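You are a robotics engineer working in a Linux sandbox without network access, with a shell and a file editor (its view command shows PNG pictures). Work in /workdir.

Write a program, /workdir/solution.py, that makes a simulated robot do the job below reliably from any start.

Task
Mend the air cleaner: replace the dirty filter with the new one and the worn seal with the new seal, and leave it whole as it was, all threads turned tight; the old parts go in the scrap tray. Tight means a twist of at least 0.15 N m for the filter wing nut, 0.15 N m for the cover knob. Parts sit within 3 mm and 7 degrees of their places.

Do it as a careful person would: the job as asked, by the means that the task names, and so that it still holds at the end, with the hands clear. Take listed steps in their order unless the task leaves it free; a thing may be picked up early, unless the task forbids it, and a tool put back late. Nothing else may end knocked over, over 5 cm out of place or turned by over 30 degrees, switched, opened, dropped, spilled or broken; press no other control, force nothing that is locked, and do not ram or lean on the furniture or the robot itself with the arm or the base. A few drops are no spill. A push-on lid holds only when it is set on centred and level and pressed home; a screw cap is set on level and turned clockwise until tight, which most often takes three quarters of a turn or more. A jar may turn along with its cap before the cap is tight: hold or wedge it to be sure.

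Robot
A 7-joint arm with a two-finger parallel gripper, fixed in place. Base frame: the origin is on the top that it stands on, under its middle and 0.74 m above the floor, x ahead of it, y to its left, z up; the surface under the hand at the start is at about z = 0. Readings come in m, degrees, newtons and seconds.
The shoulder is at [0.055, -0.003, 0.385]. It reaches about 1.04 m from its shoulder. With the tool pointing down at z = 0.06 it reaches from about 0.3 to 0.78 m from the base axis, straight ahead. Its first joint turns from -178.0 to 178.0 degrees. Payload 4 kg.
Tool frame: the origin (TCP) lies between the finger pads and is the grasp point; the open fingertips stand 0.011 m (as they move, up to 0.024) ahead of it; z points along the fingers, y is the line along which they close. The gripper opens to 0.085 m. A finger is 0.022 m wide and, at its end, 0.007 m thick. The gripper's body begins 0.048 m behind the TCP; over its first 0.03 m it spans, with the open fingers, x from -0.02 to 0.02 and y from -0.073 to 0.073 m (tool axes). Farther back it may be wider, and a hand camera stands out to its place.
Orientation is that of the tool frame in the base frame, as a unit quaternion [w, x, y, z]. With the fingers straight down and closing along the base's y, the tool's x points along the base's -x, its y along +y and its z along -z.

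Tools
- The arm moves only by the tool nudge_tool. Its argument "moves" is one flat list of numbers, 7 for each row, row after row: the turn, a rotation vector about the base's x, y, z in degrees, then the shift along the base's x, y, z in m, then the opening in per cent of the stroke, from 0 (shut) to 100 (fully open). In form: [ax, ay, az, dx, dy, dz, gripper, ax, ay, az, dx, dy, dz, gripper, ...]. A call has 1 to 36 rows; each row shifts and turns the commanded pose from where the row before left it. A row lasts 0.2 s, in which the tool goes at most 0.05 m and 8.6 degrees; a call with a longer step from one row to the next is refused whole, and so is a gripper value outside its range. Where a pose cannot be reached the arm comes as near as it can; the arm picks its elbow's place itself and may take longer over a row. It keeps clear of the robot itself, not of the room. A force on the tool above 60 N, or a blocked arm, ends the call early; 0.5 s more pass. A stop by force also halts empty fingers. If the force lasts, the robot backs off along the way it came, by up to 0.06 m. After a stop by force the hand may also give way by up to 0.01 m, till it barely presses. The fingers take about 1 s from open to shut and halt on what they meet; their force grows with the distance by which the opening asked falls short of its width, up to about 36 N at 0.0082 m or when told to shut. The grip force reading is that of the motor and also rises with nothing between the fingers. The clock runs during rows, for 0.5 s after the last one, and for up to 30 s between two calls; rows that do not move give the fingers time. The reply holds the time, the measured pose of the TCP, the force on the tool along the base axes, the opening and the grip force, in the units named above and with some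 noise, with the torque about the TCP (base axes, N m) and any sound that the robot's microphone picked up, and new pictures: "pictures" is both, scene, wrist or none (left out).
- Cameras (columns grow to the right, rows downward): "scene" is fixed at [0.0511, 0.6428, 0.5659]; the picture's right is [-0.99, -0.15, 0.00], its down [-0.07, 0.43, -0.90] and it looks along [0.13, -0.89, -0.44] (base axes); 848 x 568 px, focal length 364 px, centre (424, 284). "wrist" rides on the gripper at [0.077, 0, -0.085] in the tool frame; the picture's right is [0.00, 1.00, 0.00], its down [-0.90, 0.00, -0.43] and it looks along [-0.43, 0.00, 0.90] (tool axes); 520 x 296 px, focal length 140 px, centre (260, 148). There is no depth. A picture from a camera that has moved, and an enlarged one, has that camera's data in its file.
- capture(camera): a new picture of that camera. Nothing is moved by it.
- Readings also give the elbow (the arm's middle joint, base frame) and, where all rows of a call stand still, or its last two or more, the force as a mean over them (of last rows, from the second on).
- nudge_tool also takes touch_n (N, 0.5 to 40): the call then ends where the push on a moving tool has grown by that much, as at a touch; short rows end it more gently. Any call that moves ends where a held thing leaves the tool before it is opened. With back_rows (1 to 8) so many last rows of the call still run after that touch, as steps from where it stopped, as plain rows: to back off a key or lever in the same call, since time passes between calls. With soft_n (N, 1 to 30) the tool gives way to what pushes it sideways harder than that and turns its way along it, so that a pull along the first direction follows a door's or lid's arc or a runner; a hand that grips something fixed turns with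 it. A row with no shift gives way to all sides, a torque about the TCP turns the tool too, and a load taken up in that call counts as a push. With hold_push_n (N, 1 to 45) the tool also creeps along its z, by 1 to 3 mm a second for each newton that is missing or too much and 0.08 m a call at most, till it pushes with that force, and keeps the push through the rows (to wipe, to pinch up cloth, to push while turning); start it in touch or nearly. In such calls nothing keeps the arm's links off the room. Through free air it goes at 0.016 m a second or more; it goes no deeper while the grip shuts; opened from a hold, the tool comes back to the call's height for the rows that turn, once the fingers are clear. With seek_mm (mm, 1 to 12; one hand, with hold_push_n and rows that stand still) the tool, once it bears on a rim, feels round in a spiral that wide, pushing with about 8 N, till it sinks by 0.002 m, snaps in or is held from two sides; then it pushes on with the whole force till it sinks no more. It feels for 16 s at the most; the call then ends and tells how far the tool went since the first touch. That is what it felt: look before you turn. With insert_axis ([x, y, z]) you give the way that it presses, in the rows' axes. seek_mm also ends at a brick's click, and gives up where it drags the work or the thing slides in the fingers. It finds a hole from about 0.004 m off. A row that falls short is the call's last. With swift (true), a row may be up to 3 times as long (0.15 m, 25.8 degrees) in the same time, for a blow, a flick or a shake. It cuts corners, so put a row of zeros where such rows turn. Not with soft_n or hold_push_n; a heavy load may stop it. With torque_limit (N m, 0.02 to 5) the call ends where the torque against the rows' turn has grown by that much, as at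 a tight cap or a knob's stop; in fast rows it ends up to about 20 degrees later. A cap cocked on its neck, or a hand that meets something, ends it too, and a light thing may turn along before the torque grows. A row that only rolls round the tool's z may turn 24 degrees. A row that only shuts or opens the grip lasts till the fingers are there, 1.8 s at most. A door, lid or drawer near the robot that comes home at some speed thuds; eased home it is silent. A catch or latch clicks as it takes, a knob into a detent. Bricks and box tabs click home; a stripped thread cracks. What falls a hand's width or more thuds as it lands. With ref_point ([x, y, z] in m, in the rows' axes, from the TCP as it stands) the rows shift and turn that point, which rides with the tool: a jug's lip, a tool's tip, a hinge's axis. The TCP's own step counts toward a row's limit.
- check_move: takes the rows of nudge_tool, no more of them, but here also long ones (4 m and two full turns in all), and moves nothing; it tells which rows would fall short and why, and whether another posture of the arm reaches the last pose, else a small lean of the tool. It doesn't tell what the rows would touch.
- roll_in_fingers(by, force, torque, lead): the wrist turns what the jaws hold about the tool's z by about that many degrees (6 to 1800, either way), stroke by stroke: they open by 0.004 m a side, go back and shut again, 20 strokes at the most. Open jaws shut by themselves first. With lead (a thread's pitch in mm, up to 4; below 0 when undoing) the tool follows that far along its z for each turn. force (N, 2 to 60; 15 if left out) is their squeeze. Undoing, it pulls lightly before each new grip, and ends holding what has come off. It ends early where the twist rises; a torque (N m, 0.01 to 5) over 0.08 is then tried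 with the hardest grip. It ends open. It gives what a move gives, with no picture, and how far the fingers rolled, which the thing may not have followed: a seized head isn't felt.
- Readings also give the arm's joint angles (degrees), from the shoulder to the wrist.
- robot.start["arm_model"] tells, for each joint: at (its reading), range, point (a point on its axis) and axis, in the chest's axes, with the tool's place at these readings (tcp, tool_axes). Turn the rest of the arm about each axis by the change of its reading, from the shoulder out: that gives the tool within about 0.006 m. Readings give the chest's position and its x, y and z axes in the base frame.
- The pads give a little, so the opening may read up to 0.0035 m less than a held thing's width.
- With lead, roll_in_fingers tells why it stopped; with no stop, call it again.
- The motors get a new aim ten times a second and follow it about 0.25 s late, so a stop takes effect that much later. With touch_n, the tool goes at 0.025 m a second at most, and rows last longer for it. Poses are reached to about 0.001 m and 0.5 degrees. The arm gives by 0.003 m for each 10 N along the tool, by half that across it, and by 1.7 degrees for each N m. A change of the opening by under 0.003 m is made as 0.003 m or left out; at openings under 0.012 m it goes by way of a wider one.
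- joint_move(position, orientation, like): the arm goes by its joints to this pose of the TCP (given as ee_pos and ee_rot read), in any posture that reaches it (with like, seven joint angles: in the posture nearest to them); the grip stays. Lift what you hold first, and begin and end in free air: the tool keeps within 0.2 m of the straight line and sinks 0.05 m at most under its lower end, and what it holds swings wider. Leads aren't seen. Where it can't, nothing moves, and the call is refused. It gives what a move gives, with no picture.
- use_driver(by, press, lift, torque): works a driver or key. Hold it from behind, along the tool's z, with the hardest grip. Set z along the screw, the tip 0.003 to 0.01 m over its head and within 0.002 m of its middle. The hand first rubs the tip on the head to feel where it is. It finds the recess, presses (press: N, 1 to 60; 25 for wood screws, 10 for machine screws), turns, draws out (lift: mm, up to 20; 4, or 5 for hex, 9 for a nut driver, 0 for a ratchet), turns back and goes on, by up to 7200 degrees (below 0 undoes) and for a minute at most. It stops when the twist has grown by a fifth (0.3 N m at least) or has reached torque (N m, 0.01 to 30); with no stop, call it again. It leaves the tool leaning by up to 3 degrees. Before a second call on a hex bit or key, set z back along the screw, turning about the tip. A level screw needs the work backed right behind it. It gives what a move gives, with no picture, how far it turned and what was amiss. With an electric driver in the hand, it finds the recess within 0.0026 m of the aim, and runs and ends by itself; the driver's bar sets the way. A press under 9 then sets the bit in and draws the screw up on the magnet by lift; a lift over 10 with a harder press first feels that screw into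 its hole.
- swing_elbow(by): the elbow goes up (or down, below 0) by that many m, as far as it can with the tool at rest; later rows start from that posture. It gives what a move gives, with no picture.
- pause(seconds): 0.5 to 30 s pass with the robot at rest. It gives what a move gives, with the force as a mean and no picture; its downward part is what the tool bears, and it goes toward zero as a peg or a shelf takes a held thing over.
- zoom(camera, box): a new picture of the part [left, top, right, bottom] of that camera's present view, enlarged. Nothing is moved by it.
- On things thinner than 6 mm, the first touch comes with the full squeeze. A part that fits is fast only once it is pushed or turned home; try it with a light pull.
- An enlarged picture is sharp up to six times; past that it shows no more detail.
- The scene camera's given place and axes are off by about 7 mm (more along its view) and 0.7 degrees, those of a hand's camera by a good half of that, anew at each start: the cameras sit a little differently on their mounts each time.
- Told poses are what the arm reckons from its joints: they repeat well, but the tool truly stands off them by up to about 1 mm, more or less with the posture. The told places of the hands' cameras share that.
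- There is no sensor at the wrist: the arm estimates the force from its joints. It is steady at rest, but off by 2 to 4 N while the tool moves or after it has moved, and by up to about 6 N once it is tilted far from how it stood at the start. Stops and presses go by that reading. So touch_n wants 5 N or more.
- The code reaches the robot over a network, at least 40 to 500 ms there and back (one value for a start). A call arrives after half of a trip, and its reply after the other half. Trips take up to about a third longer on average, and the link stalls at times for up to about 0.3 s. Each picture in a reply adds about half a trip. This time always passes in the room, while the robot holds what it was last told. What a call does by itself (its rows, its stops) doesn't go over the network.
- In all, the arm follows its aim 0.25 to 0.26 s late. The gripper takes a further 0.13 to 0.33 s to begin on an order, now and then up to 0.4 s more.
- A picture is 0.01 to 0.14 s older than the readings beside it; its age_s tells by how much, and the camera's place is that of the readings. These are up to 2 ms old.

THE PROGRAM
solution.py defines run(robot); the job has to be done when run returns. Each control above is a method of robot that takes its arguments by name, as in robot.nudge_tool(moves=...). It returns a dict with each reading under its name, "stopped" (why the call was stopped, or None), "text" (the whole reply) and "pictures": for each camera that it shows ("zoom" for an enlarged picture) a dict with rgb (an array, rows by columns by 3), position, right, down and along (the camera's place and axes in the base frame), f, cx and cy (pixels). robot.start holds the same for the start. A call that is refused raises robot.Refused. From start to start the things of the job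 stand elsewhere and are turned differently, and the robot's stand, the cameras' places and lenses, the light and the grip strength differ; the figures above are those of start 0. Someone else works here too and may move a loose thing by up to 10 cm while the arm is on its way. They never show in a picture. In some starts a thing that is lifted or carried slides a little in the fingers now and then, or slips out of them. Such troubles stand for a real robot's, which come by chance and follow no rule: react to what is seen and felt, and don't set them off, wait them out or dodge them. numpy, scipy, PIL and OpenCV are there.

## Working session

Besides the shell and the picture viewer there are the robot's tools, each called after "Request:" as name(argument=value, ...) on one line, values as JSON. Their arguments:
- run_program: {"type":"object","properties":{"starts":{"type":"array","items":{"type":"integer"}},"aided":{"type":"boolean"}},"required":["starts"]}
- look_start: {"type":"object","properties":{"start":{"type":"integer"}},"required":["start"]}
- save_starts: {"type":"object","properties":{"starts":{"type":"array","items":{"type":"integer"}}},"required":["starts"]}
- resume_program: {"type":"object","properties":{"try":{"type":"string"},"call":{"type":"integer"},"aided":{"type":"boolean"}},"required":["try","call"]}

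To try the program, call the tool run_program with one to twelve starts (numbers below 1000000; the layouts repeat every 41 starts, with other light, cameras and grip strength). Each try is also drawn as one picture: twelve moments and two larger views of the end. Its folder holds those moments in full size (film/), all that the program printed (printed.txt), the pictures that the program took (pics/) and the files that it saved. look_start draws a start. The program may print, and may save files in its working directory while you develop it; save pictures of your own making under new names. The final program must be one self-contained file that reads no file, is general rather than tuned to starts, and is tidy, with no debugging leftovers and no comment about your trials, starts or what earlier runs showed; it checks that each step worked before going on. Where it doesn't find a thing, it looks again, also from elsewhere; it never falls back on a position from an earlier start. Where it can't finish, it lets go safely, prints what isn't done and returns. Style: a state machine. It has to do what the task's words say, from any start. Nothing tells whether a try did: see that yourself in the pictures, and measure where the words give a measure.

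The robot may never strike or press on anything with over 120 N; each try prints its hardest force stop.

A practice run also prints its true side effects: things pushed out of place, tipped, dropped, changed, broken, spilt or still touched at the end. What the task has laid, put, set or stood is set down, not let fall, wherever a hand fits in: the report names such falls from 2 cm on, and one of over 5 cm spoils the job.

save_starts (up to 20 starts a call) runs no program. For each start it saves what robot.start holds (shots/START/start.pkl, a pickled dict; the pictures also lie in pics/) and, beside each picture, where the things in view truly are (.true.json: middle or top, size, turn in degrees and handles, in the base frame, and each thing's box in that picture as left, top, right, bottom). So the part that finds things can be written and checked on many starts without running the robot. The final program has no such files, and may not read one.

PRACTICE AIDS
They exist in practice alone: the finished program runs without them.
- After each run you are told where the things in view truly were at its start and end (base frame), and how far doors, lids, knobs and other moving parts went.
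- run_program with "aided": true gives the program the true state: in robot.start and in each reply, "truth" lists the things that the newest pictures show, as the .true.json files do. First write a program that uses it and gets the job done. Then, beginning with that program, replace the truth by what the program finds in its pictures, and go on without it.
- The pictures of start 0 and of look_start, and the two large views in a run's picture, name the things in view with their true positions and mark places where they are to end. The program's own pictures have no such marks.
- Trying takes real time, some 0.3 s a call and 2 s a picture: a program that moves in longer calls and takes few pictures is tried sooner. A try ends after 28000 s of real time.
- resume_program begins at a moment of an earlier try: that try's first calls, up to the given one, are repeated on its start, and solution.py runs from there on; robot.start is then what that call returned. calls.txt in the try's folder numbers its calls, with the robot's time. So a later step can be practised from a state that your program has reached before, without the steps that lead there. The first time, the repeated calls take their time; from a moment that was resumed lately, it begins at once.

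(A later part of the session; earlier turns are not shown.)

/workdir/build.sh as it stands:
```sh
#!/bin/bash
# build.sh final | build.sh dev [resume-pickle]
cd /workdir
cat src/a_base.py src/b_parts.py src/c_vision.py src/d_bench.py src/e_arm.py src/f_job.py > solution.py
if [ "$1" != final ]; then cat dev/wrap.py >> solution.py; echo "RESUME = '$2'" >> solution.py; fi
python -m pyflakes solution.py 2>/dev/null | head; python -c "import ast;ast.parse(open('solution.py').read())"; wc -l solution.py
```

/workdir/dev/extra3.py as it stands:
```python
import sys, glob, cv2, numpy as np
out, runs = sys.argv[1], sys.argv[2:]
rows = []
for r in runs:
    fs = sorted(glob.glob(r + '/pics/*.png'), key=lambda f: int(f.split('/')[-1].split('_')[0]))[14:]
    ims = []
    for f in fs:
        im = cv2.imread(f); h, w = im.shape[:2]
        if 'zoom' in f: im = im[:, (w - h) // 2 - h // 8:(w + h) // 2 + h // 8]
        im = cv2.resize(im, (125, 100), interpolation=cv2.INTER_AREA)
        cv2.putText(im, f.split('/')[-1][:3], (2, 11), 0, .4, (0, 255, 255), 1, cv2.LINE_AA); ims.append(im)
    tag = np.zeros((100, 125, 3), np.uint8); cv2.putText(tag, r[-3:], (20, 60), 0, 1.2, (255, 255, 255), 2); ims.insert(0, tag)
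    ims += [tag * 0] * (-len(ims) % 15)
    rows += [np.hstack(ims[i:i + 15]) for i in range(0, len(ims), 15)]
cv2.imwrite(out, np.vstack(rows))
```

View /workdir/view/b.jpg

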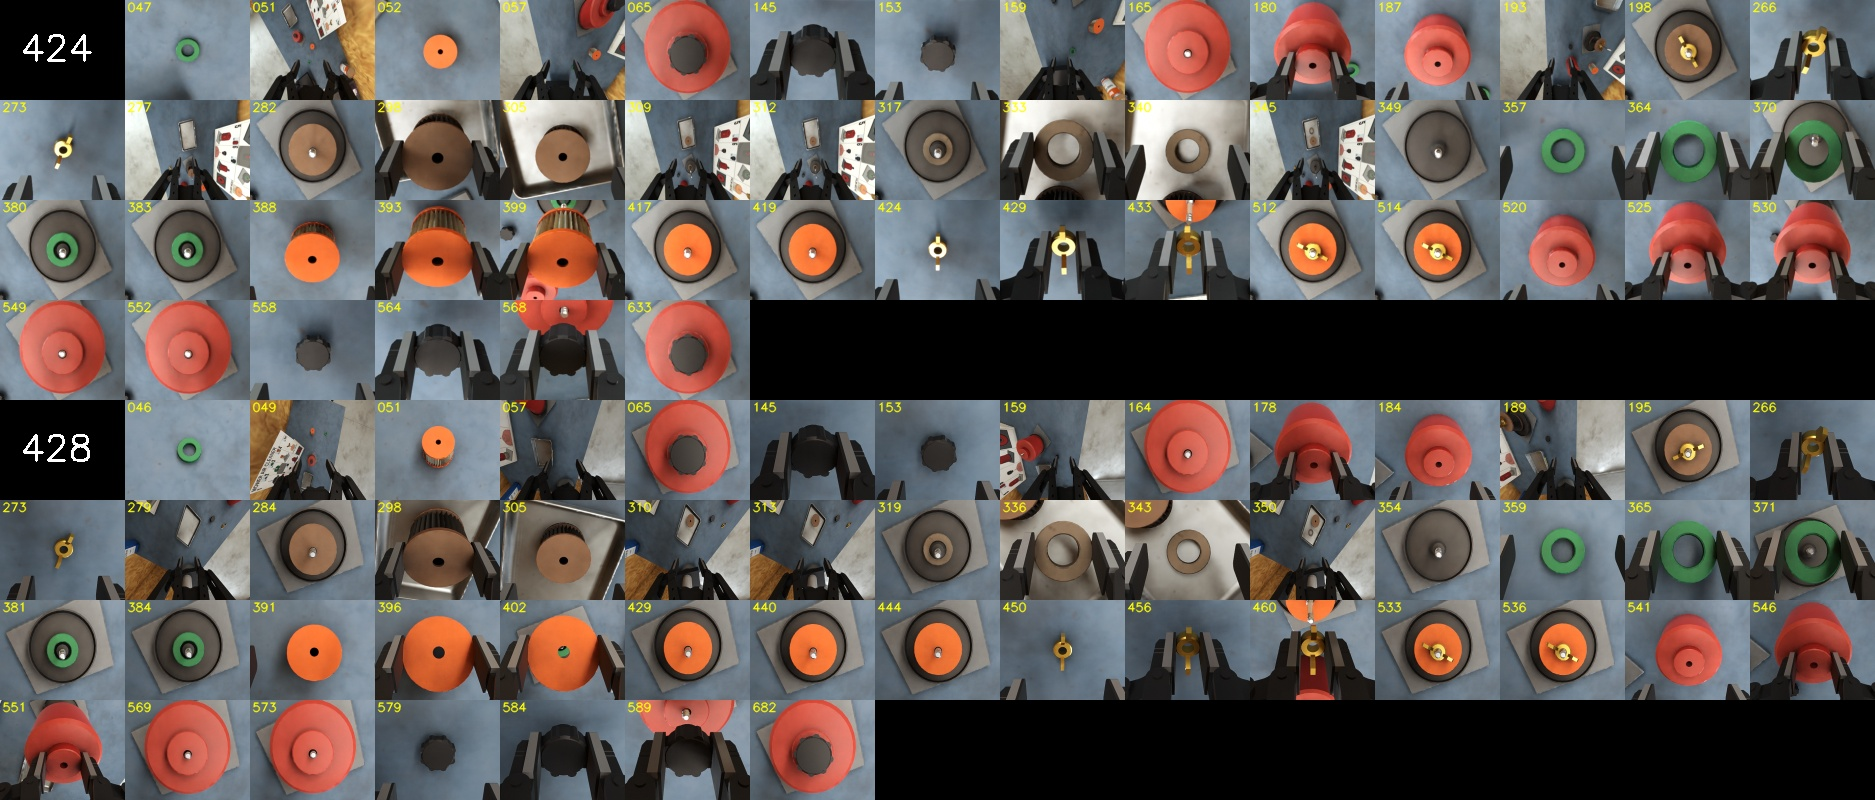

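```bash
cd /workdir && sed -n 350,400p runs/085_start428/calls.txt | tr '\n' ';'; echo; cat src/f_job.py
```

```text
350 744.8 s nudge_tool;351 746.2 s nudge_tool;352 746.5 s zoom;353 748.5 s nudge_tool;354 749.9 s nudge_tool;355 756.7 s nudge_tool;356 759.1 s nudge_tool;357 760.6 s nudge_tool;358 762.6 s nudge_tool;359 765.2 s nudge_tool;360 766.9 s joint_move;361 769.4 s nudge_tool;362 771.4 s nudge_tool;363 772.8 s nudge_tool;364 774.6 s nudge_tool;365 776.8 s nudge_tool;366 784.1 s nudge_tool;367 786.2 s nudge_tool;368 790.8 s nudge_tool;369 793.2 s nudge_tool;370 798.6 s nudge_tool;371 801.2 s nudge_tool;372 807.2 s nudge_tool;373 809.2 s nudge_tool;374 811.2 s nudge_tool;375 811.7 s check_move;376 813.4 s nudge_tool;377 813.6 s zoom;378 815.8 s nudge_tool;379 817.2 s nudge_tool;380 818.6 s nudge_tool;381 820.6 s nudge_tool;382 822.7 s nudge_tool;383 829.9 s nudge_tool;384 831.7 s nudge_tool;385 833.8 s nudge_tool;386 834.1 s check_move;387 835.7 s nudge_tool;388 836.1 s zoom;389 836.7 s check_move;390 838.1 s nudge_tool;391 839.5 s nudge_tool;392 839.9 s zoom;393 841.7 s nudge_tool;394 842.2 s check_move;395 844.6 s nudge_tool;396 846.1 s nudge_tool;397 849.3 s nudge_tool;398 849.6 s zoom;399 852.3 s nudge_tool;400 854.5 s nudge_tool;


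# ---------------------------------------------------------------------------------------------
# The job
# ---------------------------------------------------------------------------------------------

class Goal(Enum):
    ASIDE = "set aside"
    TRAY = "put in the scrap tray"
    STUD = "fitted"


class State(Enum):
    SURVEY = auto()         # map the bench and find the things
    CHOOSE = auto()         # pick the state that brings the present step on
    LOOK_AHEAD = auto()     # see where the part is to go, while the hand is empty
    UNSCREW = auto()
    LIFT_OFF = auto()       # draw a part off the stud
    PICK_UP = auto()        # take an upright part from the bench
    SET_DOWN = auto()
    FIT = auto()            # put a part on the stud
    PRESS = auto()
    TIGHTEN = auto()
    CHECK = auto()          # look whether the part is where it belongs
    RECOVER = auto()        # after a setback
    FIND = auto()           # look for a part that fell or was moved
    RESCUE = auto()         # take a part that lies tipped, perched or hemmed in
    TIP_UP = auto()         # push a lying nut back on to its foot
    LAY_ASIDE = auto()      # put it on a free place, as upright as can be
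    WITHDRAW = auto()
    DONE = auto()


STEPS = ((KNOB, Goal.ASIDE), (COVER, Goal.ASIDE), (NUT, Goal.ASIDE),
         (DIRTY_FILTER, Goal.TRAY), (WORN_SEAL, Goal.TRAY),
         (NEW_SEAL, Goal.STUD), (NEW_FILTER, Goal.STUD), (NUT, Goal.STUD), (COVER, Goal.STUD), (KNOB, Goal.STUD))

PATIENCE = 24           # setbacks and rescues that the whole job may have
OVERHEAD = 0.30         # clear over all that stands on the bench
PASSING_HEIGHT = 0.165  # clear over the cleaner; the empty hand travels no lower
CARRY_HEIGHT = 0.05     # clear over the tray; a load travels this low wherever there is room
LEANS = (-35, 55)       # how far the hand can lean close over the bench
TIGHT = 0.2             # N m: the 0.15 asked for, and a margin
SEATING = 0.28          # N m: a twist that stands out from the reading's scatter and so ends a stroke
PRESS_OPENING = 0.02
# How the edge of the shut fingers goes to tip the nut up: (distance before the rim it turns over, height).
TIPPING_PATH = ((0.034, 0.012), (0.009, 0.012), (0.006, 0.0143), (0.003, 0.0155), (0.0, 0.016), (-0.008, 0.016))


def righting_lean(grip):
    """The lean of the hand that holds a part most nearly upright, with the tool at `grip` on it."""
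    return math.degrees(math.atan2(grip.R[2, 0], -grip.R[2, 2]))


class Job:
    def __init__(self, robot):
        self.arm, self.bench = Arm(robot), Bench()
        self.steps = list(STEPS)
        self.patience, self.trouble = PATIENCE, None
        self.setbacks = 0       # of the present step
        self.places = []        # where its part may go
        self.grip = None        # the tool's pose in the frame of the part that it holds
        self.held_width = 0.0
        self.last_place = None  # of a part that is lost
        self.push = []          # the tool poses that are to tip the nut up
        self.laid_axis = UP     # the way that the top of the part last laid aside pointed
        self.wound = 0.0        # how far the part being tightened has been turned
        self.idle_twists = collections.deque(maxlen=12)     # what the open hand reads over the stud

    @property
    def part(self):
        return self.steps[0][0]

    @property
    def goal(self):
        return self.steps[0][1]

    def run(self):
        state = State.SURVEY
        while state is not State.DONE:
            try:
                state = getattr(self, state.name.lower())()
            except (Setback, ValueError, cv2.error, self.arm.robot.Refused) as trouble:
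                self.setbacks, self.patience, self.trouble = self.setbacks + 1, self.patience - 1, trouble
                state = (State.DONE if state is State.WITHDRAW else
                         State.RECOVER if self.patience > 0 else State.WITHDRAW)
        for part, goal in self.steps:
            print(f"Not done: the {part.name} is not {goal.value}.")
        print(f"Stopped by: {self.trouble}" if self.steps else "The air cleaner is mended.")

    def next_step(self):
        self.steps.pop(0)
        self.setbacks, self.wound = 0, 0.0
        return State.CHOOSE

    def lose(self, place):
        """Note that the part is no longer known to be anywhere."""
        if self.part in self.bench.stack:
            self.bench.stack.remove(self.part)
        self.bench.loose.pop(self.part, None)
        self.grip, self.last_place = None, at_height(place, 0)

    # -- Getting about ------------------------------------------------------------------------

    def bulk(self):
        """Points on the hand and on what it holds, in the tool frame."""
        if self.grip is None:
            return hand_points(self.arm.opening)
        return np.vstack([hand_points(round(self.held_width + 0.015, 3)),
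                          self.grip.inverse().apply(envelope(self.part))])

    def lowest(self, hand):
        """How far the hand and its load reach below the TCP."""
        return -(self.bulk() @ hand.R[2]).min()

    def floor_under(self, hand):
        """This tool pose at the least height at which the hand travels."""
        least = self.lowest(hand) + (PASSING_HEIGHT if self.grip is None else CARRY_HEIGHT)
        return Pose(at_height(hand.p, max(hand.p[2], least)), hand.R)

    def route(self, target):
        """Poses from over the present one to over the target, at heights that leave ample room."""
        start, points, solids = self.arm.aim, self.bulk(), self.bench.solids()
        knots, heights = swing(start, target, self.arm.roll), []
        for knot in knots:
            low = self.floor_under(knot if self.grip is None else Pose(at_height(knot.p, 0), knot.R))
            options = []
            for lift in np.arange(0, 0.42 - min(low.p[2], 0.3), 0.02):
                cost = self.bench.awkwardness(low.moved(UP * lift), points, solids)
                options.append((cost + 4 * lift, low.p[2] + lift))
                if cost < 0.1:
                    break
            heights.append(min(options)[1])
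        heights = ndimage.maximum_filter1d(heights, 3)
        heights[[0, -1]] = np.maximum(heights[[0, -1]], (start.p[2], target.p[2]))
        along = np.cumsum([0] + [apart(a.p, b.p) + 0.001 * abs(wrap(a.yaw - b.yaw))
                                 for a, b in zip(knots, knots[1:])])
        heights = (heights - abs(along - along[:, None])).max(1)
        return [Pose(at_height(knot.p, z), knot.R) for knot, z in zip(knots, heights)]

    def travel(self, target):
        arm = self.arm
        if apart(arm.aim.p, target.p) > 0.02 or np.linalg.norm(turn_between(arm.aim, target)) > 10:
            self.cross(target)
            if arm.wrist_reversed and lean_of(target) < 10 and self.grip is None:
                arm.reset_posture()
                self.cross(target)
            arm.raise_elbow()
        arm.settle(target)

    def cross(self, target):
        first, *across = self.route(target)
        for knots in ([first], across, [self.floor_under(target)]):
            self.arm.glide(knots, FAST if self.grip is None else CARRY)

    def easiest(self, options):
        """Of (cost, tool pose) options the cheapest that the arm can get to."""
        ranked = sorted((option for option in options if option[0] < Bench.BLOCKED), key=lambda option: option[0])
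        for _, hand in ranked[:3] + ranked[3:24:2]:
            knots = self.route(hand)
            if self.arm.can_follow(knots[:-1:len(knots) // 20 + 1] + [knots[-1], hand]):
                return hand
        raise Setback("no pose of the hand reaches the place")

    def grasps(self, grip, places, without, yaws=None):
        """(cost, tool pose) for each heading in which the tool can stand at `grip` over one of these places."""
        points, options = self.bulk(), []
        for place in places:
            solids = [solid for solid in self.bench.solids(without) if solid.top > place[2] + 0.005]
            heading = bearing(place)
            for turn in np.arange(-150, 151, 15) if yaws is None else wrap(yaws - heading):
                hand = Pose(place, rot_z(heading + turn)) @ grip
                cost = max(self.bench.awkwardness(hand.moved(UP * lift), points, solids) for lift in (0, 0.05, 0.12))
                options.append((cost + (turn / 150) ** 2 + 0.1 * abs(wrap(hand.yaw - self.arm.aim.yaw)) / 180, hand))
        return options

    def square_to(self, pose):
        """The headings in which the pads lie flat on a part, or None if any will do."""
        return pose.yaw + np.arange(0, 360, self.part.period) if self.part.period else None

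    def best_grip(self, source, without):
        """The grip that suits both taking the part from this place and leaving it where it is to go."""
        ends = ([source], without), (self.places, (self.part, PAN) if self.goal is Goal.STUD else (self.part,))
        best = None
        for rank, lean in enumerate(self.part.leans):
            grip = grip_on(self.part, lean)
            cost = 0.15 * rank + sum(min(cost for cost, _ in self.grasps(grip, *end)) for end in ends)
            if best is None or cost < best[0]:
                best = cost, grip
            if cost < 0.15 * (rank + 1):
                break
        return best[1]

    def peek(self, point, distance=0.0, slant=0):
        """Bring the camera over a point, if it can be with the hand leaning by about `slant`."""
        points, solids, options = self.bulk(), self.bench.solids(), []
        for lean, turn in itertools.product((0, 15, 30, 45), range(-150, 151, 30)):
            axes = tool_axes(bearing(point) + turn, lean)
            height = max(PASSING_HEIGHT + self.lowest(Pose(point, axes)), distance)
            eye = axes @ (self.arm.seat.p - (0.01, 0, 0))
            sight = tool_axes(bearing(point) + turn, 0.6 * lean)[:, 2]
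            hand = Pose(point + sight * (height + eye[2] - point[2]) / sight[2] - eye, axes)
            options.append((self.bench.awkwardness(hand, points, solids) + abs(lean - slant) / 30 + (turn / 150) ** 2,
                            hand))
        self.travel(self.easiest(options))

    # -- Finding things -----------------------------------------------------------------------

    def overview(self, angle, radius, lean):
        angle = np.clip(angle, -92, 92)
        self.travel(Pose(polar(angle, radius, SURVEY_HEIGHT), tool_axes(angle, lean)))
        return self.arm.look()

    def look_round(self, point):
        """Views of a point's wider surroundings from four sides, and from the scene camera."""
        angle, far = bearing(point), np.clip(apart(point, SHOULDER) + 0.05, 0.52, 0.62)
        return [self.overview(*where) for where in ((angle, 0.36, 10), (angle - 30, 0.42, 15),
                                                    (angle, far, 28), (angle + 30, 0.42, 15))]

    def sweep(self):
        """Views of the whole bench."""
        side = 1 if bearing(self.arm.pose.p) > 0 else -1
        return [self.overview(side * angle, 0.45, 18) for angle in range(90, -91, -30)]

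    def calibrate(self, spot):
        """Look at the cover from four sides to learn how the wrist camera sits and how it shows colours."""
        views, heading = [], bearing(spot)
        self.peek(spot, OVERHEAD)
        view = self.arm.close_up(at_height(spot, 0.09), 0.12)
        cover = measure_standing(view, COVER, spot, 0.05)[0]
        if not looks_right(view, COVER, cover):
            raise Setback("the air cleaner is not where it seemed to be")
        for turn, back, height in ((0, 0, OVERHEAD), (0, 0.11, 0.22), (-90, 0, 0.20), (90, 0, 0.20)):
            axes = tool_axes(heading + turn)
            self.travel(Pose(at_height(cover.p, height) - back * axes[:, 0], axes))
            views.append(self.arm.close_up(at_height(cover.p, 0.09), 0.075))
        self.rise(OVERHEAD)
        seat, place, sure = calibrate_seat(views, self.arm.seat, cover.p)
        if sure < SURE:
            raise Setback("the cover does not look as it should")
        self.arm.seat, self.bench.stud = seat, at_height(place, 0)
        self.arm.gains = self.arm.gains * white_balance(views, self.bench.stud)

    def single_out(self, part, views, scene):
        """Look closely, from high up, at the likely places of a new part.  True if it stands at one of them."""
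        grid, score = self.bench.likelihood(part, views + [scene])
        for _ in range(3):
            place, best = grid.best(score)
            if best < 0.25:
                break
            out = np.interp(apart(place, SHOULDER), (0.58, 0.8), (0, 1))
            views.append(self.overview(bearing(place), 0.45 + 0.17 * out, 18 + 10 * out))
            pose, sure = self.measure_loose(part, place)
            if sure > SURE:
                self.bench.loose[part] = pose
                return True
            score[grid.distance(place) < 2 * part.radius] = -1
        return False

    def chart(self, views, scene):
        """Find the new parts and the tray in these views and map the rest.  True if all were found."""
        bench = self.bench
        bench.loose, bench.tray = {}, None
        for view in views:
            view.reseat(self.arm.seat)
        bench.chart_bare(views)
        if not all(self.single_out(part, views, scene) for part in (NEW_SEAL, NEW_FILTER)):
            return False
        bench.chart_bare(views)
        tray, score = tray_match([view.without(bench.solids()) for view in views], Grid((0.25, 0), (0.9, 1.05), 0.008))
        if score < 0.55:
            return False
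        bench.tray = tray
        bench.chart_room(views)
        return True

    def look_down_on(self, point):
        self.peek(point, 0.32)
        return [self.arm.close_up(point, 0.25)]

    def search(self, part, near, perches=()):
< truncated lines 283-605 >
... part, goal = self.steps[0]
        if part in bench.stack and goal is Goal.STUD:
            return State.TIGHTEN if part.lead else State.CHECK if part is NEW_SEAL else State.PRESS
        if part in bench.stack:
            return State.LOOK_AHEAD
        if part not in bench.loose:
            return State.FIND
        if (goal is Goal.ASIDE and bench.stands_free(part)) or (goal is Goal.TRAY and bench.lies_in_tray(part)):
            return self.next_step()
        return State.LOOK_AHEAD if bench.stands_free(part) else State.RESCUE

    def look_ahead(self):
        part, bench = self.part, self.bench
        if self.goal is Goal.STUD:
            self.sight_stud()
            self.places = [at_height(bench.stud, part.seat)]
        elif self.goal is Goal.TRAY:
            self.sight_tray()
            self.places = bench.tray_places(part)
        else:
            self.places = [self.free_place()]
        return State.PICK_UP if part in bench.loose else State.UNSCREW if part.lead else State.LIFT_OFF

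    def unscrew(self):
        arm, part, middle = self.arm, self.part, self.stroke_middle()
        self.take_thread(middle)
        level, stroke, end = part.seat, 90 - wrap(arm.aim.yaw - middle), part.seat + part.free_run
        for count in range(22):
            if (count == 0 and self.setbacks and self.comes_free(0, level)) or self.comes_free(stroke, level):
                if level < end - 0.003:    # it was loose already, so it sits that much deeper in the fingers
                    self.grip = self.grip.moved(UP * (level - end))
                return State.LIFT_OFF
            self.open_hand()
            level, stroke = min(level + part.lead * stroke / 360, end + 0.001), 180
            self.wind(-stroke, level)
            self.close_on(grip_on(part, 0))
        raise Setback(f"the {part.name} does not come off")

    def lift_off(self):
        arm, part, bench = self.arm, self.part, self.bench
        if self.grip is None:
            self.open_hand()
            level = max(part.seat, self.sight_fitted().p[2] - 0.004)
            seat = at_height(bench.stud, level)
            grip = self.best_grip(seat, (PAN,))
            hand = self.easiest(self.grasps(grip, [seat], (PAN,)))
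            self.travel(Pose(at_height(hand.p, PASSING_HEIGHT + self.lowest(hand)), hand.R))
            self.reach_down(hand, part.height - part.grip_level + 0.008)
            self.close_on(grip)
        start, load = arm.aim, arm.load
        freed, clear = (self.held_at(at_height(bench.stud, z)) for z in (self.underside()[2] + 0.025, PASSING_HEIGHT))
        if arm.feel(freed, 0.002, 40 if part.squeeze else 8) or arm.load > load + 8 or arm.feel(clear, 0.005, 10):
            arm.feel(start, SLOW)
            raise Setback(f"the {part.name} catches on the stud")
        bench.stack.remove(part)
        if not self.holding():
            raise Setback(f"the {part.name} did not come with the fingers")
        return State.SET_DOWN

    def pick_up(self):
        arm, part, bench = self.arm, self.part, self.bench
        self.open_hand(0.025)
        for _ in range(3):
            pose = bench.loose[part]
            grip = self.best_grip(pose.p, (part,))
            options = self.grasps(grip, [pose.p], (part,), self.square_to(pose))
            if min(cost for cost, _ in options) >= Bench.BLOCKED or self.setbacks % 4 == 3:
                return State.RESCUE
            hand = self.easiest(options)
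            self.travel(hand.moved(UP * (part.height - part.grip_level + 0.05)))
            found, sure = self.measure_loose(part, at_height(pose.p, 0))
            if sure < SURE:
                break
            bench.loose[part] = found
            turn = wrap(found.yaw - hand.yaw, part.period) if part.period else 0
            if apart(found.p, pose.p) < 0.012 and abs(turn) < 25:
                self.reach_down(Pose(found.p, rot_z(hand.yaw + turn)) @ grip, part.height - part.grip_level + 0.008)
                self.close_on(grip)
                del bench.loose[part]
                arm.go(arm.aim.moved(UP * 0.02), GENTLE)
                self.check_hold(fresh=True)
                return State.FIT if self.goal is Goal.STUD else State.SET_DOWN
        raise Setback(f"the {part.name} is not where it was")

    def free_place(self):
        """A place on the bench for the part, which has just been seen to be free."""
        bench, part, rejected = self.bench, self.part, []
        for _ in range(5):
            place = bench.parking(part, bench.stud, rejected)[0]
            self.peek(place)
            view = self.arm.look().without(bench.solids())
            patch = Grid(place, part.radius + 0.03, 0.004)
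            pixels, inside = view.project(patch.points()), patch.distance(place) < part.radius + 0.03
            if sample(view.bench_top(), pixels)[inside].sum() > 0.9 * sample(view.clear, pixels)[inside].sum():
                return place
            rejected.append(place)
        raise Setback(f"there is no room for the {part.name}")

    def set_down(self):
        arm, part = self.arm, self.part
        hand = self.easiest(self.grasps(self.grip, self.places, (part,)))
        place = (hand @ self.grip.inverse()).p
        self.travel(hand.moved(UP * 0.04))
        self.check_hold()
        arm.settle(self.held_at(place + UP * 0.03))
        if not arm.feel(self.held_at(place + UP * 0.004), 0.004):
            arm.go(self.held_at(place - UP * 0.0015), CREEP, touch_n=5)
        if self.underside()[2] > place[2] + 0.006:
            raise Setback(f"something is in the way of the {part.name}")
        self.open_hand(0.014)
        self.bench.loose[part] = Pose(place, rot_z(arm.aim.yaw))
        arm.go(arm.aim.moved(UP * (part.height - part.grip_level + 0.05)), CARRY)
        return State.CHECK

    def fit(self):
        arm, part, bench = self.arm, self.part, self.bench
        seat = at_height(bench.stud, part.seat)
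        yaw = self.stroke_middle() + 90 if part.lead else self.easiest(self.grasps(self.grip, [seat], (PAN,))).yaw
        self.travel(self.held_at(at_height(seat, PASSING_HEIGHT), yaw))
        self.check_hold()
        arm.settle(self.held_at(at_height(seat, STUD_TIP + 0.004)))
        rest = seat + UP * part.free_run
        slack = 0.008 if part is NEW_SEAL else 0.0015 if part.lead else 0.003
        for _ in range(2):
            if not arm.feel(self.held_at(rest + UP * 0.003), SLOW) and part is not NEW_SEAL:
                arm.feel(self.held_at(rest - UP * 0.003), CREEP, 5)
            if self.underside()[2] < rest[2] + slack or part is NEW_SEAL:
                break
            arm.seek()
            rest = at_height(self.underside(), rest[2])
        if self.underside()[2] > rest[2] + max(slack, 0.004):
            raise Setback(f"the {part.name} does not go on")
        if part.lead:
            bench.stud = at_height(self.underside(), 0)
            if (self.comes_free(-180, self.underside()[2] - 0.001, 7.5)
                    and not arm.feel(arm.aim.moved(UP * 0.01), 0.002, 8)):
                raise Setback(f"the thread of the {part.name} does not take")
            self.wound = 180
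        bench.stack.append(part)
        self.open_hand(0.02 if part.lead else 0.014)
        if part.lead:
            self.wind(180, part.seat)
            self.close_on(grip_on(part, 0))
        return State.CHOOSE

    def press(self):
        """Push the filter or the cover home with the fingertips; the filter takes the seal with it, level."""
        arm, part = self.arm, self.part
        self.rise()
        if self.setbacks:
            self.sight_fitted()
        tips = Pose(at_height(self.bench.stud, part.seat + part.height + fingertip(PRESS_OPENING)),
                    tool_axes(self.stroke_middle()))
        self.travel(Pose(at_height(tips.p, PASSING_HEIGHT + self.lowest(tips)), tips.R))
        arm.grip(PRESS_OPENING)
        arm.settle(tips.moved(UP * (part.free_run + 0.01)))
        for depth in (0.004, 0.009, 0.013, 0.017) if part.free_run else (0.003,):
            arm.go(tips.moved(-UP * depth), CREEP)
            height = arm.pose.p[2] - tips.p[2]
            arm.let_up(tips.moved(UP * (max(height, 0) + 0.003)))
            if height < 0.001:
                break
        if abs(height) > 0.0015:
            raise Setback(f"the {part.name} does not go home")
        return State.CHECK

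    def tighten(self):
        arm, part, middle = self.arm, self.part, self.stroke_middle()
        if self.grip is None:
            self.take_thread(middle)
        thread = 360 * part.free_run / part.lead
        for _ in range(30):
            before = wrap(arm.aim.yaw - middle)
            pace = 15 if 0 < self.wound < thread - 540 else 7.5
            stopped = self.wind(-before - 90, part.seat + 0.0003, pace, torque_limit=SEATING)
            tight = (stopped or self.twist() > SEATING) and self.snug()
            after = wrap(arm.aim.yaw - middle)
            self.wound += before - after
            self.open_hand()
            if tight:
                if self.wound < 0.6 * thread:
                    raise Setback(f"the {part.name} binds before it is down")
                return State.CHECK
            self.wind(180 if after < -75 else 0, part.seat)
            self.close_on(grip_on(part, 0))
        raise Setback(f"the {part.name} does not get tight")

    def check(self):
        part, bench = self.part, self.bench
        if self.goal is Goal.STUD:
            self.rise()
            self.sight_fitted()
            return self.next_step()
        pose, sure = self.measure_loose(part, bench.loose[part].p)
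        if sure < SURE:
            raise Setback(f"the {part.name} is not where it was set down")
        bench.loose[part] = pose
        if self.goal is Goal.TRAY:
            self.sight_tray()
        return State.CHOOSE

    def recover(self):
        arm, part, bench = self.arm, self.part, self.bench
        if bench.tray is None:
            return State.SURVEY
        if self.lifts_clear():
            return State.LAY_ASIDE
        if self.grip is not None and not (self.holding() and part in bench.stack):
            self.lose(self.underside())
        elif part in bench.loose:
            self.lose(bench.loose[part].p)
        self.open_hand(0.03)
        self.rise()
        if part in bench.stack and self.goal is Goal.STUD and self.setbacks % 3 == 0:
            again = [(NEW_SEAL, Goal.ASIDE), (NEW_SEAL, Goal.STUD)] if part is NEW_FILTER else []
            self.steps[:0] = [(part, Goal.ASIDE), *again]
        return State.CHOOSE

    def find(self):
        part, bench, near = self.part, self.bench, self.last_place
        perches = [at_height(pose.p, 0) for pose in bench.loose.values()]
        places = self.search(part, near, perches)
        if apart(near, bench.stud) < PAN.radius:
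            self.peek(bench.stud)
            if self.on_stud(self.arm.close_up(at_height(bench.stud, 0.06), 0.07)):
                bench.stack.append(part)
                return State.CHOOSE
            places = itertools.chain([bench.stud], places)
        for place in places:
            pose = None
            with contextlib.suppress(Setback):
                pose = self.sight_fallen(place)
            if pose is None:
                continue
            if part is NEW_FILTER and 60 < pose.tilt < 120 and pose.R[:2, 2] @ self.laid_axis[:2] < 0:
                pose = pose @ Pose(UP * part.height, rot_y(180))    # its two ends look alike from the side
            if pose.tilt < 8 and apart(pose.p, bench.stud) < 0.004:
                bench.stack.append(part)
            else:
                bench.loose[part] = pose
            return State.CHOOSE
        self.patience -= PATIENCE // 4
        raise Setback(f"the {part.name} is not to be found")

    def rescue(self):
        arm, part, bench = self.arm, self.part, self.bench
        self.setbacks, self.patience = self.setbacks + 1, self.patience - 1
        pose, self.trouble = bench.loose[part], f"the {part.name} does not stand free and upright"
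        if part is NUT and pose.tilt > 60:
            with contextlib.suppress(Setback):
                self.push = self.plan_tipping(pose)
                return State.TIP_UP
            # Lying in a tight place, it is moved as if it stood, with the pads flat on its wings.
            middle, floor = pose.apply(waist(part)), pose.apply(np.vstack(part.pieces))[:, 2].min()
            pose = bench.loose[part] = Pose(at_height(middle, floor), rot_z(azimuth(pose.R[:, 0])))
        options = self.rescue_grasps((part,)) or self.rescue_grasps((part,), anyhow=True)
        if not options:
            return self.clear_way()
        hand = self.easiest(options)
        self.travel(hand.moved(UP * (part.height + 0.02)))
        self.reach_down(hand, part.height + 0.01, 0.008)
        self.close_on(pose.inverse() @ arm.pose, anyhow=True)
        if arm.feel(arm.aim.moved(0.03 * (pose.R[:, 2] if part is COVER and pose.tilt < 45 else UP)), SLOW, 10):
            self.open_hand()
            raise Setback(f"the {part.name} is stuck")
        del bench.loose[part]
        return State.LAY_ASIDE

    def tip_up(self):
        arm, (start, *push) = self.arm, self.push
        arm.grip(0)
        self.travel(start.moved(UP * 0.03))
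        self.reach_down(start, 0.015)
        arm.settle(start)
        self.lose(self.bench.loose[NUT].p)
        arm.glide(push, 0.0015)
        self.rise()
        self.open_hand()
        return State.CHOOSE

    def lay_aside(self):
        arm, part = self.arm, self.part
        leaning = Pose(np.zeros(3), tool_axes(0, np.clip(righting_lean(self.grip), *LEANS)))
        load, options = leaning @ self.grip.inverse(), []
        laying = leaning.moved(at_height(-load.apply(UP * part.height / 2), self.lowest(leaning)))
        for rank, place in enumerate(self.bench.parking(part, arm.pose.p)):
            options += [(cost + 0.3 * rank + (self.retaking(hand) if load.tilt > 45 else 0), hand)
                        for cost, hand in self.grasps(laying, [place], (part,))]
        hand = self.easiest(options)
        self.travel(hand.moved(UP * 0.035))
        arm.feel(hand.moved(-UP * 0.012), 0.002)
        arm.grip(self.held_width + 0.02)
        load = hand @ self.grip.inverse()
        self.lose(load.apply(UP * part.height / 2))
        self.laid_axis = load.R[:, 2]
        arm.go(arm.aim.moved(-0.04 * arm.aim.R[:, 2]), GENTLE)
        self.rise()
        return State.CHOOSE

    def withdraw(self):
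        arm = self.arm
        if self.lifts_clear():
            try:
                self.lay_aside()
            except (Setback, arm.robot.Refused):
                with contextlib.suppress(Setback):
                    arm.feel(Pose(at_height(arm.aim.p, 0), arm.aim.R), SLOW)
        if self.steps:
            arm.grip(min(arm.width + 0.02, STROKE))
        self.grip = None
        self.rise(OVERHEAD)
        return State.DONE


def run(robot):
    Job(robot).run()
```

```bash
cd /workdir && cat src/e_arm.py
```

```text
# ---------------------------------------------------------------------------------------------
# Moving
# ---------------------------------------------------------------------------------------------

FAST, CARRY, GENTLE, SLOW, CREEP = 0.04, 0.02, 0.01, 0.003, 0.001    # metres a row
SURVEY_HEIGHT = 0.42    # well over all that stands on the bench
SLIP = 0.005            # the fingers close by more than this only if their load has gone or swung round


def turn_between(a, b):
    return Rotation.from_matrix(b.R @ a.R.T).as_rotvec(degrees=True)


def between(start, end, share):
    turn = Rotation.from_rotvec(share * turn_between(start, end), degrees=True).as_matrix()
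    return Pose(start.p + share * (end.p - start.p), turn @ start.R)


def swing(start, end, roll):
    """Poses from one tool pose to another, by which the wrist goes round the shoulder and unwinds `roll`.

    The hand changes its heading only while it hangs straight down, which keeps the wrist from flipping.
    """
    def coordinates(pose, roll):
        wrist = pose.p - WRIST_TO_TCP * pose.R[:, 2]
        angle = bearing(wrist)
        return np.array([angle, apart(wrist, SHOULDER), pose.p[2],
                         roll + wrap(pose.yaw - angle - roll), lean_of(pose)])

    def pose_at(angle, radius, z, turn, lean):
        axes = tool_axes(angle + turn, lean)
        return Pose(at_height(polar(angle, radius, 0) + WRIST_TO_TCP * axes[:, 2], z), axes)

    first, last = coordinates(start, roll), coordinates(end, 0)
    knots = [first, last]
    if abs(first[3] - last[3]) > 10:
        knots[1:1] = [np.r_[(2 * near + far)[:3] / 3, near[3], 0]
                      for near, far in ((first, last), (last, first)) if abs(near[4]) > 10]
    poses = [start]
    for a, b in zip(knots, knots[1:]):
        count = 1 + int(max(abs(b - a) / (2.5, 0.025, 0.05, 10, 5)))
        poses += [pose_at(*values) for values in np.linspace(a, b, count + 1)[1:]]
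    return poses


class Arm:
    """The robot's controls.  Rows add to the commanded pose, so that is tracked as `aim`."""

    def __init__(self, robot):
        self.robot, self.reading = robot, robot.start
        self.aim, self.opening = self.pose, STROKE
        self.lens = robot.start["pictures"]["wrist"]
        self.seat, self.gains = self.pose.inverse() @ told_camera(self.lens), np.ones(3)

    @property
    def pose(self):
        w, *xyz = self.reading["ee_rot"]
        return Pose(np.array(self.reading["ee_pos"]), Rotation.from_quat([*xyz, w]).as_matrix())

    @property
    def width(self):
        return self.reading["width"]

    @property
    def clasps(self):
        """True if something keeps the fingers from the opening asked."""
        return self.width > 0.0015 and (self.width > self.opening + 0.001 or self.reading["finger_force"] > 2.5)

    @property
    def load(self):
        return -self.reading["force"][2]

    @property
    def twist(self):
        return self.reading["torque"][2]

    @property
    def roll(self):
        return self.reading["joint angles"][4] + self.reading["joint angles"][6]

    @property
    def wrist_reversed(self):
        return self.reading["joint angles"][5] < 0

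    @property
    def cramped(self):
        elbow, forearm, wrist, hand = self.reading["joint angles"][3:]
        return not (8 < elbow < 143 and 0 <= wrist < 110 and max(abs(forearm), abs(hand)) < 168)

    def rows(self, poses):
        """Rows through these poses, rounded so that the robot takes them as they are, and their end."""
        values, end = [], self.aim
        for pose in poses:
            turn, shift = turn_between(end, pose).round(1), (pose.p - end.p).round(4)
            values += [*turn.tolist(), *shift.tolist(), 100 * self.opening / STROKE]
            end = Pose(end.p + shift, Rotation.from_rotvec(turn, degrees=True).as_matrix() @ end.R)
        return values, end

    def follow(self, poses, **guard):
        """One row to each pose.  True if the guard (a touch or a torque) ended the move.

        The move goes on after a row that fell short, after a soft thing's give that the robot took for a loss,
        and, with the elbow lower, after the mast on the robot's stand was in the elbow's way.
        """
        width = self.width
        for _ in range(5):
            moves, end = self.rows(poses)
            self.reading = self.robot.nudge_tool(moves=moves, **guard)
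            stopped = self.reading["stopped"] or next((key for key in self.reading if "out of reach" in key), None)
            self.aim = self.pose if stopped else end
            if not stopped:
                return False
            if "left the tool" in stopped or self.width < width - SLIP:
                self.rest()
                if not self.clasps or self.width < width - SLIP:
                    raise Setback("the fingers have lost their hold")
            elif guard and "asked" in stopped:
                return True
            elif "robot's body" in stopped:
                self.reading = self.robot.swing_elbow(by=-0.04)
            elif "out of reach" not in stopped:
                break
            poses = poses[np.argmin([200 * np.linalg.norm(pose.p - self.aim.p)
                                     + np.linalg.norm(turn_between(pose, self.aim)) for pose in poses]):]
        raise Setback(stopped)

    def glide(self, knots, pace, **guard):
        """Go through these poses with a soft start and end.  True if the guard ended the move."""
        knots = [self.aim, *knots]
        marks = np.cumsum([0] + [max(np.linalg.norm(b.p - a.p) / pace,
                                     np.linalg.norm(turn_between(a, b)) / min(7.5, 300 * pace))
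                                 for a, b in zip(knots, knots[1:])])
        if marks[-1] * pace < 0.0003:
            return False
        calls = math.ceil(marks[-1] / 34)
        count = math.ceil(marks[-1] / calls) + 2
        steps = np.minimum(3, np.minimum(np.arange(count), np.arange(count)[::-1]) + 1)
        for call in range(calls):
            shares = (call + np.cumsum(steps) / steps.sum()) / calls
            poses = [between(knots[int(place)], knots[math.ceil(place)], place % 1)
                     for place in np.interp(shares, marks / marks[-1], range(len(knots)))]
            if self.follow(poses, **guard):
                return True
        return False

    def go(self, target, pace, **guard):
        return self.glide([target], pace, **guard)

    def rest(self):
        """Give the fingers time to come to rest."""
        self.reading = self.robot.pause(seconds=1)

    def settle(self, target, pace=GENTLE):
        """Go to a pose in free air and take out what the readings show to be left."""
        self.go(target, pace)
        error = max(np.linalg.norm(self.pose.p - target.p) * 1000, np.linalg.norm(turn_between(self.pose, target)))
        if error > 5:
            raise Setback("something is in the hand's way")
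        if error > 0.7:
            self.aim = between(self.aim, self.pose, 1 if error > 1.5 else 0.5)
            self.go(target, GENTLE)

    def feel(self, target, pace, force=6):
        """Go straight towards a pose.  True if something stopped the tool twice at the same place."""
        stop = None
        while self.go(target, pace if stop is None else min(pace, 0.002), touch_n=force):
            if stop is not None and np.linalg.norm(self.pose.p - stop) < 0.0012:
                return True
            stop = self.pose.p
        return False

    def let_up(self, target):
        """End a push with the fingertips, which the robot may report as a thing leaving the tool."""
        with contextlib.suppress(Setback):
            self.go(target, SLOW)
        self.go(target, SLOW)

    def seek(self):
        """Feel round for a hole, pressing down."""
        self.reading = self.robot.nudge_tool(moves=self.rows([self.aim] * 3)[0], hold_push_n=8, seek_mm=3,
                                             insert_axis=[0, 0, -1])
        self.aim = self.pose

    def grip(self, opening):
        """Open or shut the fingers; asked again if the call ends early."""
        self.opening = min(opening, STROKE)
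        try:
            self.follow([self.aim])
        except Setback:
            self.follow([self.aim])

    def raise_elbow(self):
        if abs(self.reading["joint angles"][2]) > 35:
            self.reading = self.robot.swing_elbow(by=0.3)
            if np.linalg.norm(self.pose.p - self.aim.p) > 0.003:
                self.follow([self.aim] * 3)

    def reset_posture(self):
        """Go high and turn the joints to the posture that leaves the hand most room to roll."""
        angle = float(np.clip(bearing(self.aim.p), -70, 70))
        with contextlib.suppress(Setback):
            self.go(Pose(polar(angle, 0.45, SURVEY_HEIGHT), tool_axes(self.aim.yaw, 10)), FAST)
        self.raise_elbow()
        x, y, z, w = Rotation.from_matrix(tool_axes(angle, 20)).as_quat().tolist()
        with contextlib.suppress(self.robot.Refused):
            self.reading = self.robot.joint_move(position=self.aim.p.tolist(), orientation=[w, x, y, z],
                                                 like=[angle, 10, 0, 95, 0, 55, 0])
            self.aim = self.pose

    def can_follow(self, poses):
        return "would fall short" not in self.robot.check_move(moves=self.rows(poses)[0])

    def view(self, picture):
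        return View(picture, self.pose, self.seat, self.width, self.gains)

    def look(self):
        return self.view(self.robot.capture(camera="wrist")["pictures"]["wrist"])

    def look_from_scene(self):
        return View(self.robot.capture(camera="scene")["pictures"]["scene"])

    def close_up(self, point, half):
        """An enlarged wrist view that reaches `half` above and below a point."""
        x, y, depth = (self.pose @ self.seat).inverse().apply(point)
        size = np.array(self.lens["rgb"].shape[1::-1])
        reach = size / size[1] * np.clip(self.lens["f"] * half / depth, 25, size[1] / 2)
        middle = np.array([self.lens["cx"], self.lens["cy"]]) + self.lens["f"] * np.array([x, y]) / depth
        middle = np.clip(middle, reach, size - reach)
        reply = self.robot.zoom(camera="wrist", box=[int(edge) for edge in (*(middle - reach), *(middle + reach))])
        return self.view(reply["pictures"]["zoom"])
```

```bash
cd /workdir && cat > solution.py <<'EOF'
def run(robot):
    print(robot.start.get("text", "")[:900])
EOF
grep -n "free_run" src/b_parts.py | head; sed -n '/^NEW_SEAL/,/^$/p;/^NEW_FILTER/,/^$/p' src/b_parts.py | head -40
```

```text
29:    free_run: float = 0.0      # how far above its seat it rests before its thread or push fit takes
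56:                leans=(30, 40, 45, 50, 55, -30), free_run=0.015, snag=(0.1, 64), evidence=0.52, **more)
69:NEW_FILTER = filter_element("new filter", ((0.40, 1.5), (0.30, 2.5)), free_run=NEW_SEAL.free_run,
75:           grip_width=0.019, grip_level=0.0017, lead=0.00125, free_run=0.007, period=180,
86:            grip_width=0.030, grip_level=0.008, lead=0.001, free_run=0.0065, period=45,
NEW_SEAL = seal("new seal", (-1.5, 1.5, -0.6), ((-2.5, -0.25), (0.08, 1.2)), squeeze=0.041,
                other_tints=((-1, 1.5, -0.5),))
WORN_SEAL = seal("worn seal", (1, 0, -1.3), TAN, squeeze=0.035, other_tints=((1, 0, -1), (1, 0, -1.8)))
NEW_FILTER = filter_element("new filter", ((0.40, 1.5), (0.30, 2.5)), free_run=NEW_SEAL.free_run,
NEW_FILTER = filter_element("new filter", ((0.40, 1.5), (0.30, 2.5)), free_run=NEW_SEAL.free_run,
                            tilts=(90, 180), mouth=(0.009, 0.02))
                            tilts=(90, 180), mouth=(0.009, 0.02))
DIRTY_FILTER = filter_element("dirty filter", TAN)
DIRTY_FILTER = filter_element("dirty filter", TAN)
NUT = Part("wing nut", 0.020, 0.017,
NUT = Part("wing nut", 0.020, 0.017,
           (lathe((0.0095, 0), (0.0095, 0.0078), (0.0083, 0.009)), *nut_wings()), (),
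           (lathe((0.0095, 0), (0.0095, 0.0078), (0.0083, 0.009)), *nut_wings()), (),
           (-1, 2, -1), ((-0.05, 0.55), (0.2, 3.0)), (0.005, 0.010, 0.008), seat=0.088,
           (-1, 2, -1), ((-0.05, 0.55), (0.2, 3.0)), (0.005, 0.010, 0.008), seat=0.088,
           grip_width=0.019, grip_level=0.0017, lead=0.00125, free_run=0.007, period=180,
           grip_width=0.019, grip_level=0.0017, lead=0.00125, free_run=0.007, period=180,
           tilts=(90, 131, 180), shiny=True)
           tilts=(90, 131, 180), shiny=True)
COVER = Part("cover", 0.0495, 0.098,
COVER = Part("cover", 0.0495, 0.098,
             (lathe((0.0497, 0.002), (0.046, 0.080), (0.042, 0.084)),
             (lathe((0.0497, 0.002), (0.046, 0.080), (0.042, 0.084)),
              lathe((0.020, 0.084), (0.020, 0.097), (0.019, 0.098))), ((0.004, 0.098, -1),),
              lathe((0.020, 0.084), (0.020, 0.097), (0.019, 0.098))), ((0.004, 0.098, -1),),
             (1, -0.7, -0.3), ((0.45, 2.5), (-0.3, 0.55)), (0.026, 0.042, 0.07), seat=0.030,
             (1, -0.7, -0.3), ((0.45, 2.5), (-0.3, 0.55)), (0.026, 0.042, 0.07), seat=0.030,
             grip_width=0.040, grip_level=0.0862, tilts=(92.5, 149, 180), snag=(0.030, 28))
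             grip_width=0.040, grip_level=0.0862, tilts=(92.5, 149, 180), snag=(0.030, 28))
KNOB = Part("knob", 0.016, 0.023,
KNOB = Part("knob", 0.016, 0.023,
            (lathe((0.010, 0), (0.010, 0.0105)), lathe((0.0146, 0.0105), (0.0146, 0.022), (0.0137, 0.023)),
            (lathe((0.010, 0), (0.010, 0.0105)), lathe((0.0146, 0.0105), (0.0146, 0.022), (0.0137, 0.023)),
             *knob_ribs()), (),
             *knob_ribs()), (),
            (), ((-0.20, 0.30), (-0.20, 0.35)), (0.0, 0.013, 0.020), seat=0.128,
            (), ((-0.20, 0.30), (-0.20, 0.35)), (0.0, 0.013, 0.020), seat=0.128,
            grip_width=0.030, grip_level=0.008, lead=0.001, free_run=0.0065, period=45,
            grip_width=0.030, grip_level=0.008, lead=0.001, free_run=0.0065, period=45,
            tilts=(67, 90, 180), mouth=(0.0018, 0.0075), evidence=0.46, dark=True)
```

Request:
resume_program(try="runs/085_start428", call=372, aided=true)

```text
start 428: the program ran to its end; ended at 807 s after 0 calls; force stops 1, the hardest at 60 N; side effects: ac filter is still touched; picture: runs/086_start428/film.png
truly, at the start (base frame, m): air cleaner base middle [0.567, -0.257, 0.069], turned -95.0 degrees; new seal middle [0.712, -0.591, 0.005], turned 127.0 degrees; new filter middle [0.826, -0.41, 0.024], turned 40.0 degrees; air cleaner cover middle [0.567, -0.257, 0.079], turned -95.0 degrees; cover knob middle [0.567, -0.257, 0.139], turned -95.0 degrees; scrap tray top [0.396, -0.085, 0.004], turned -45.0 degrees; scrap tray middle [0.396, -0.085, 0.015], turned -45.0 degrees; air cleaner leaflet middle [0.714, 0.018, 0.133], turned -61.0 degrees
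truly, at the end (base frame, m): air cleaner base middle [0.567, -0.257, 0.069], turned -95.0 degrees; new filter middle [0.568, -0.257, 0.064], turned 42.0 degrees; air cleaner cover middle [0.48, -0.44, 0.049], turned -115.0 degrees; filter wing nut middle [0.341, -0.391, 0.009], turned -62.0 degrees; cover knob middle [0.4, -0.29, 0.012], turned -55.0 degrees; dirty filter middle [0.427, -0.116, 0.028], turned -101.0 degrees; worn seal middle [0.378, -0.065, 0.009], turned -162.0 degrees; scrap tray top [0.396, -0.085, 0.004], turned -45.0 degrees; scrap tray middle [0.396, -0.085, 0.015], turned -45.0 degrees; air cleaner leaflet middle [0.714, 0.018, 0.133], turned -61.0 degrees
time: 807.2
ee_pos: [0.5668, -0.2566, 0.1118]
ee_rot: [0.0, 0.972, -0.233, -0.004]
force: [-1.0, -1.0, 1.5]
torque: [0.3, -0.27, 0.01]
width: 0.0203
finger_force: 0.5
joint angles: [-27.6, 53.7, -1.1, 79.0, 1.3, 47.7, -1.0]
elbow: [0.3579, -0.1619, 0.6339]
joints allow a turn about the tool's z of: [210.0, -210.0]
chest position: [0.0, -0.0, 0.3848]
chest axes: [[1.0, 0.0, 0.0], [0.0, 1.0, 0.0], [0.0, 0.0, 1.0]]
stops so far: 1, the hardest at 60 N
stopped in row 26: the force on the tool passed its limit at 60 N (the readings are from after the stop); the commanded pose is now the measured one
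```

Request:
resume_program(try="runs/085_start428", call=370, aided=true)

```text
start 428: the program ran to its end; ended at 799 s after 0 calls; force stops 0; side effects: ac filter is still touched; picture: runs/087_start428/film.png
truly, at the start (base frame, m): air cleaner base middle [0.567, -0.257, 0.069], turned -95.0 degrees; new seal middle [0.712, -0.591, 0.005], turned 127.0 degrees; new filter middle [0.826, -0.41, 0.024], turned 40.0 degrees; air cleaner cover middle [0.567, -0.257, 0.079], turned -95.0 degrees; cover knob middle [0.567, -0.257, 0.139], turned -95.0 degrees; scrap tray top [0.396, -0.085, 0.004], turned -45.0 degrees; scrap tray middle [0.396, -0.085, 0.015], turned -45.0 degrees; air cleaner leaflet middle [0.714, 0.018, 0.133], turned -61.0 degrees
truly, at the end (base frame, m): air cleaner base middle [0.567, -0.257, 0.069], turned -95.0 degrees; new filter middle [0.568, -0.257, 0.068], turned 42.0 degrees; air cleaner cover middle [0.48, -0.44, 0.049], turned -115.0 degrees; filter wing nut middle [0.341, -0.391, 0.009], turned -62.0 degrees; cover knob middle [0.4, -0.29, 0.012], turned -55.0 degrees; dirty filter middle [0.427, -0.116, 0.028], turned -101.0 degrees; worn seal middle [0.378, -0.065, 0.009], turned -162.0 degrees; scrap tray top [0.396, -0.085, 0.004], turned -45.0 degrees; scrap tray middle [0.396, -0.085, 0.015], turned -45.0 degrees; air cleaner leaflet middle [0.714, 0.018, 0.133], turned -61.0 degrees
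time: 798.6
ee_pos: [0.567, -0.2565, 0.1164]
ee_rot: [0.001, 0.972, -0.233, 0.0]
force: [-11.0, 3.2, 29.8]
torque: [0.26, 0.13, -0.12]
width: 0.0209
finger_force: 2.4
joint angles: [-27.6, 53.1, -1.2, 79.2, 1.4, 47.7, -1.1]
elbow: [0.3559, -0.1609, 0.6369]
joints allow a turn about the tool's z of: [210.0, -210.0]
chest position: [-0.0002, 0.0001, 0.3848]
chest axes: [[1.0, 0.0, 0.0006], [0.0, 1.0, -0.0003], [-0.0006, 0.0003, 1.0]]
```

```bash
cd /workdir && ./build.sh final && md5sum solution.py dev/final_v11.py && python dev/extra3.py view/b.jpg runs/085_start420 runs/085_start421 runs/085_start429
```

```text
2081 solution.py
3354f97a02eadfbd02a6d36db77538be  solution.py
3354f97a02eadfbd02a6d36db77538be  dev/final_v11.py
```

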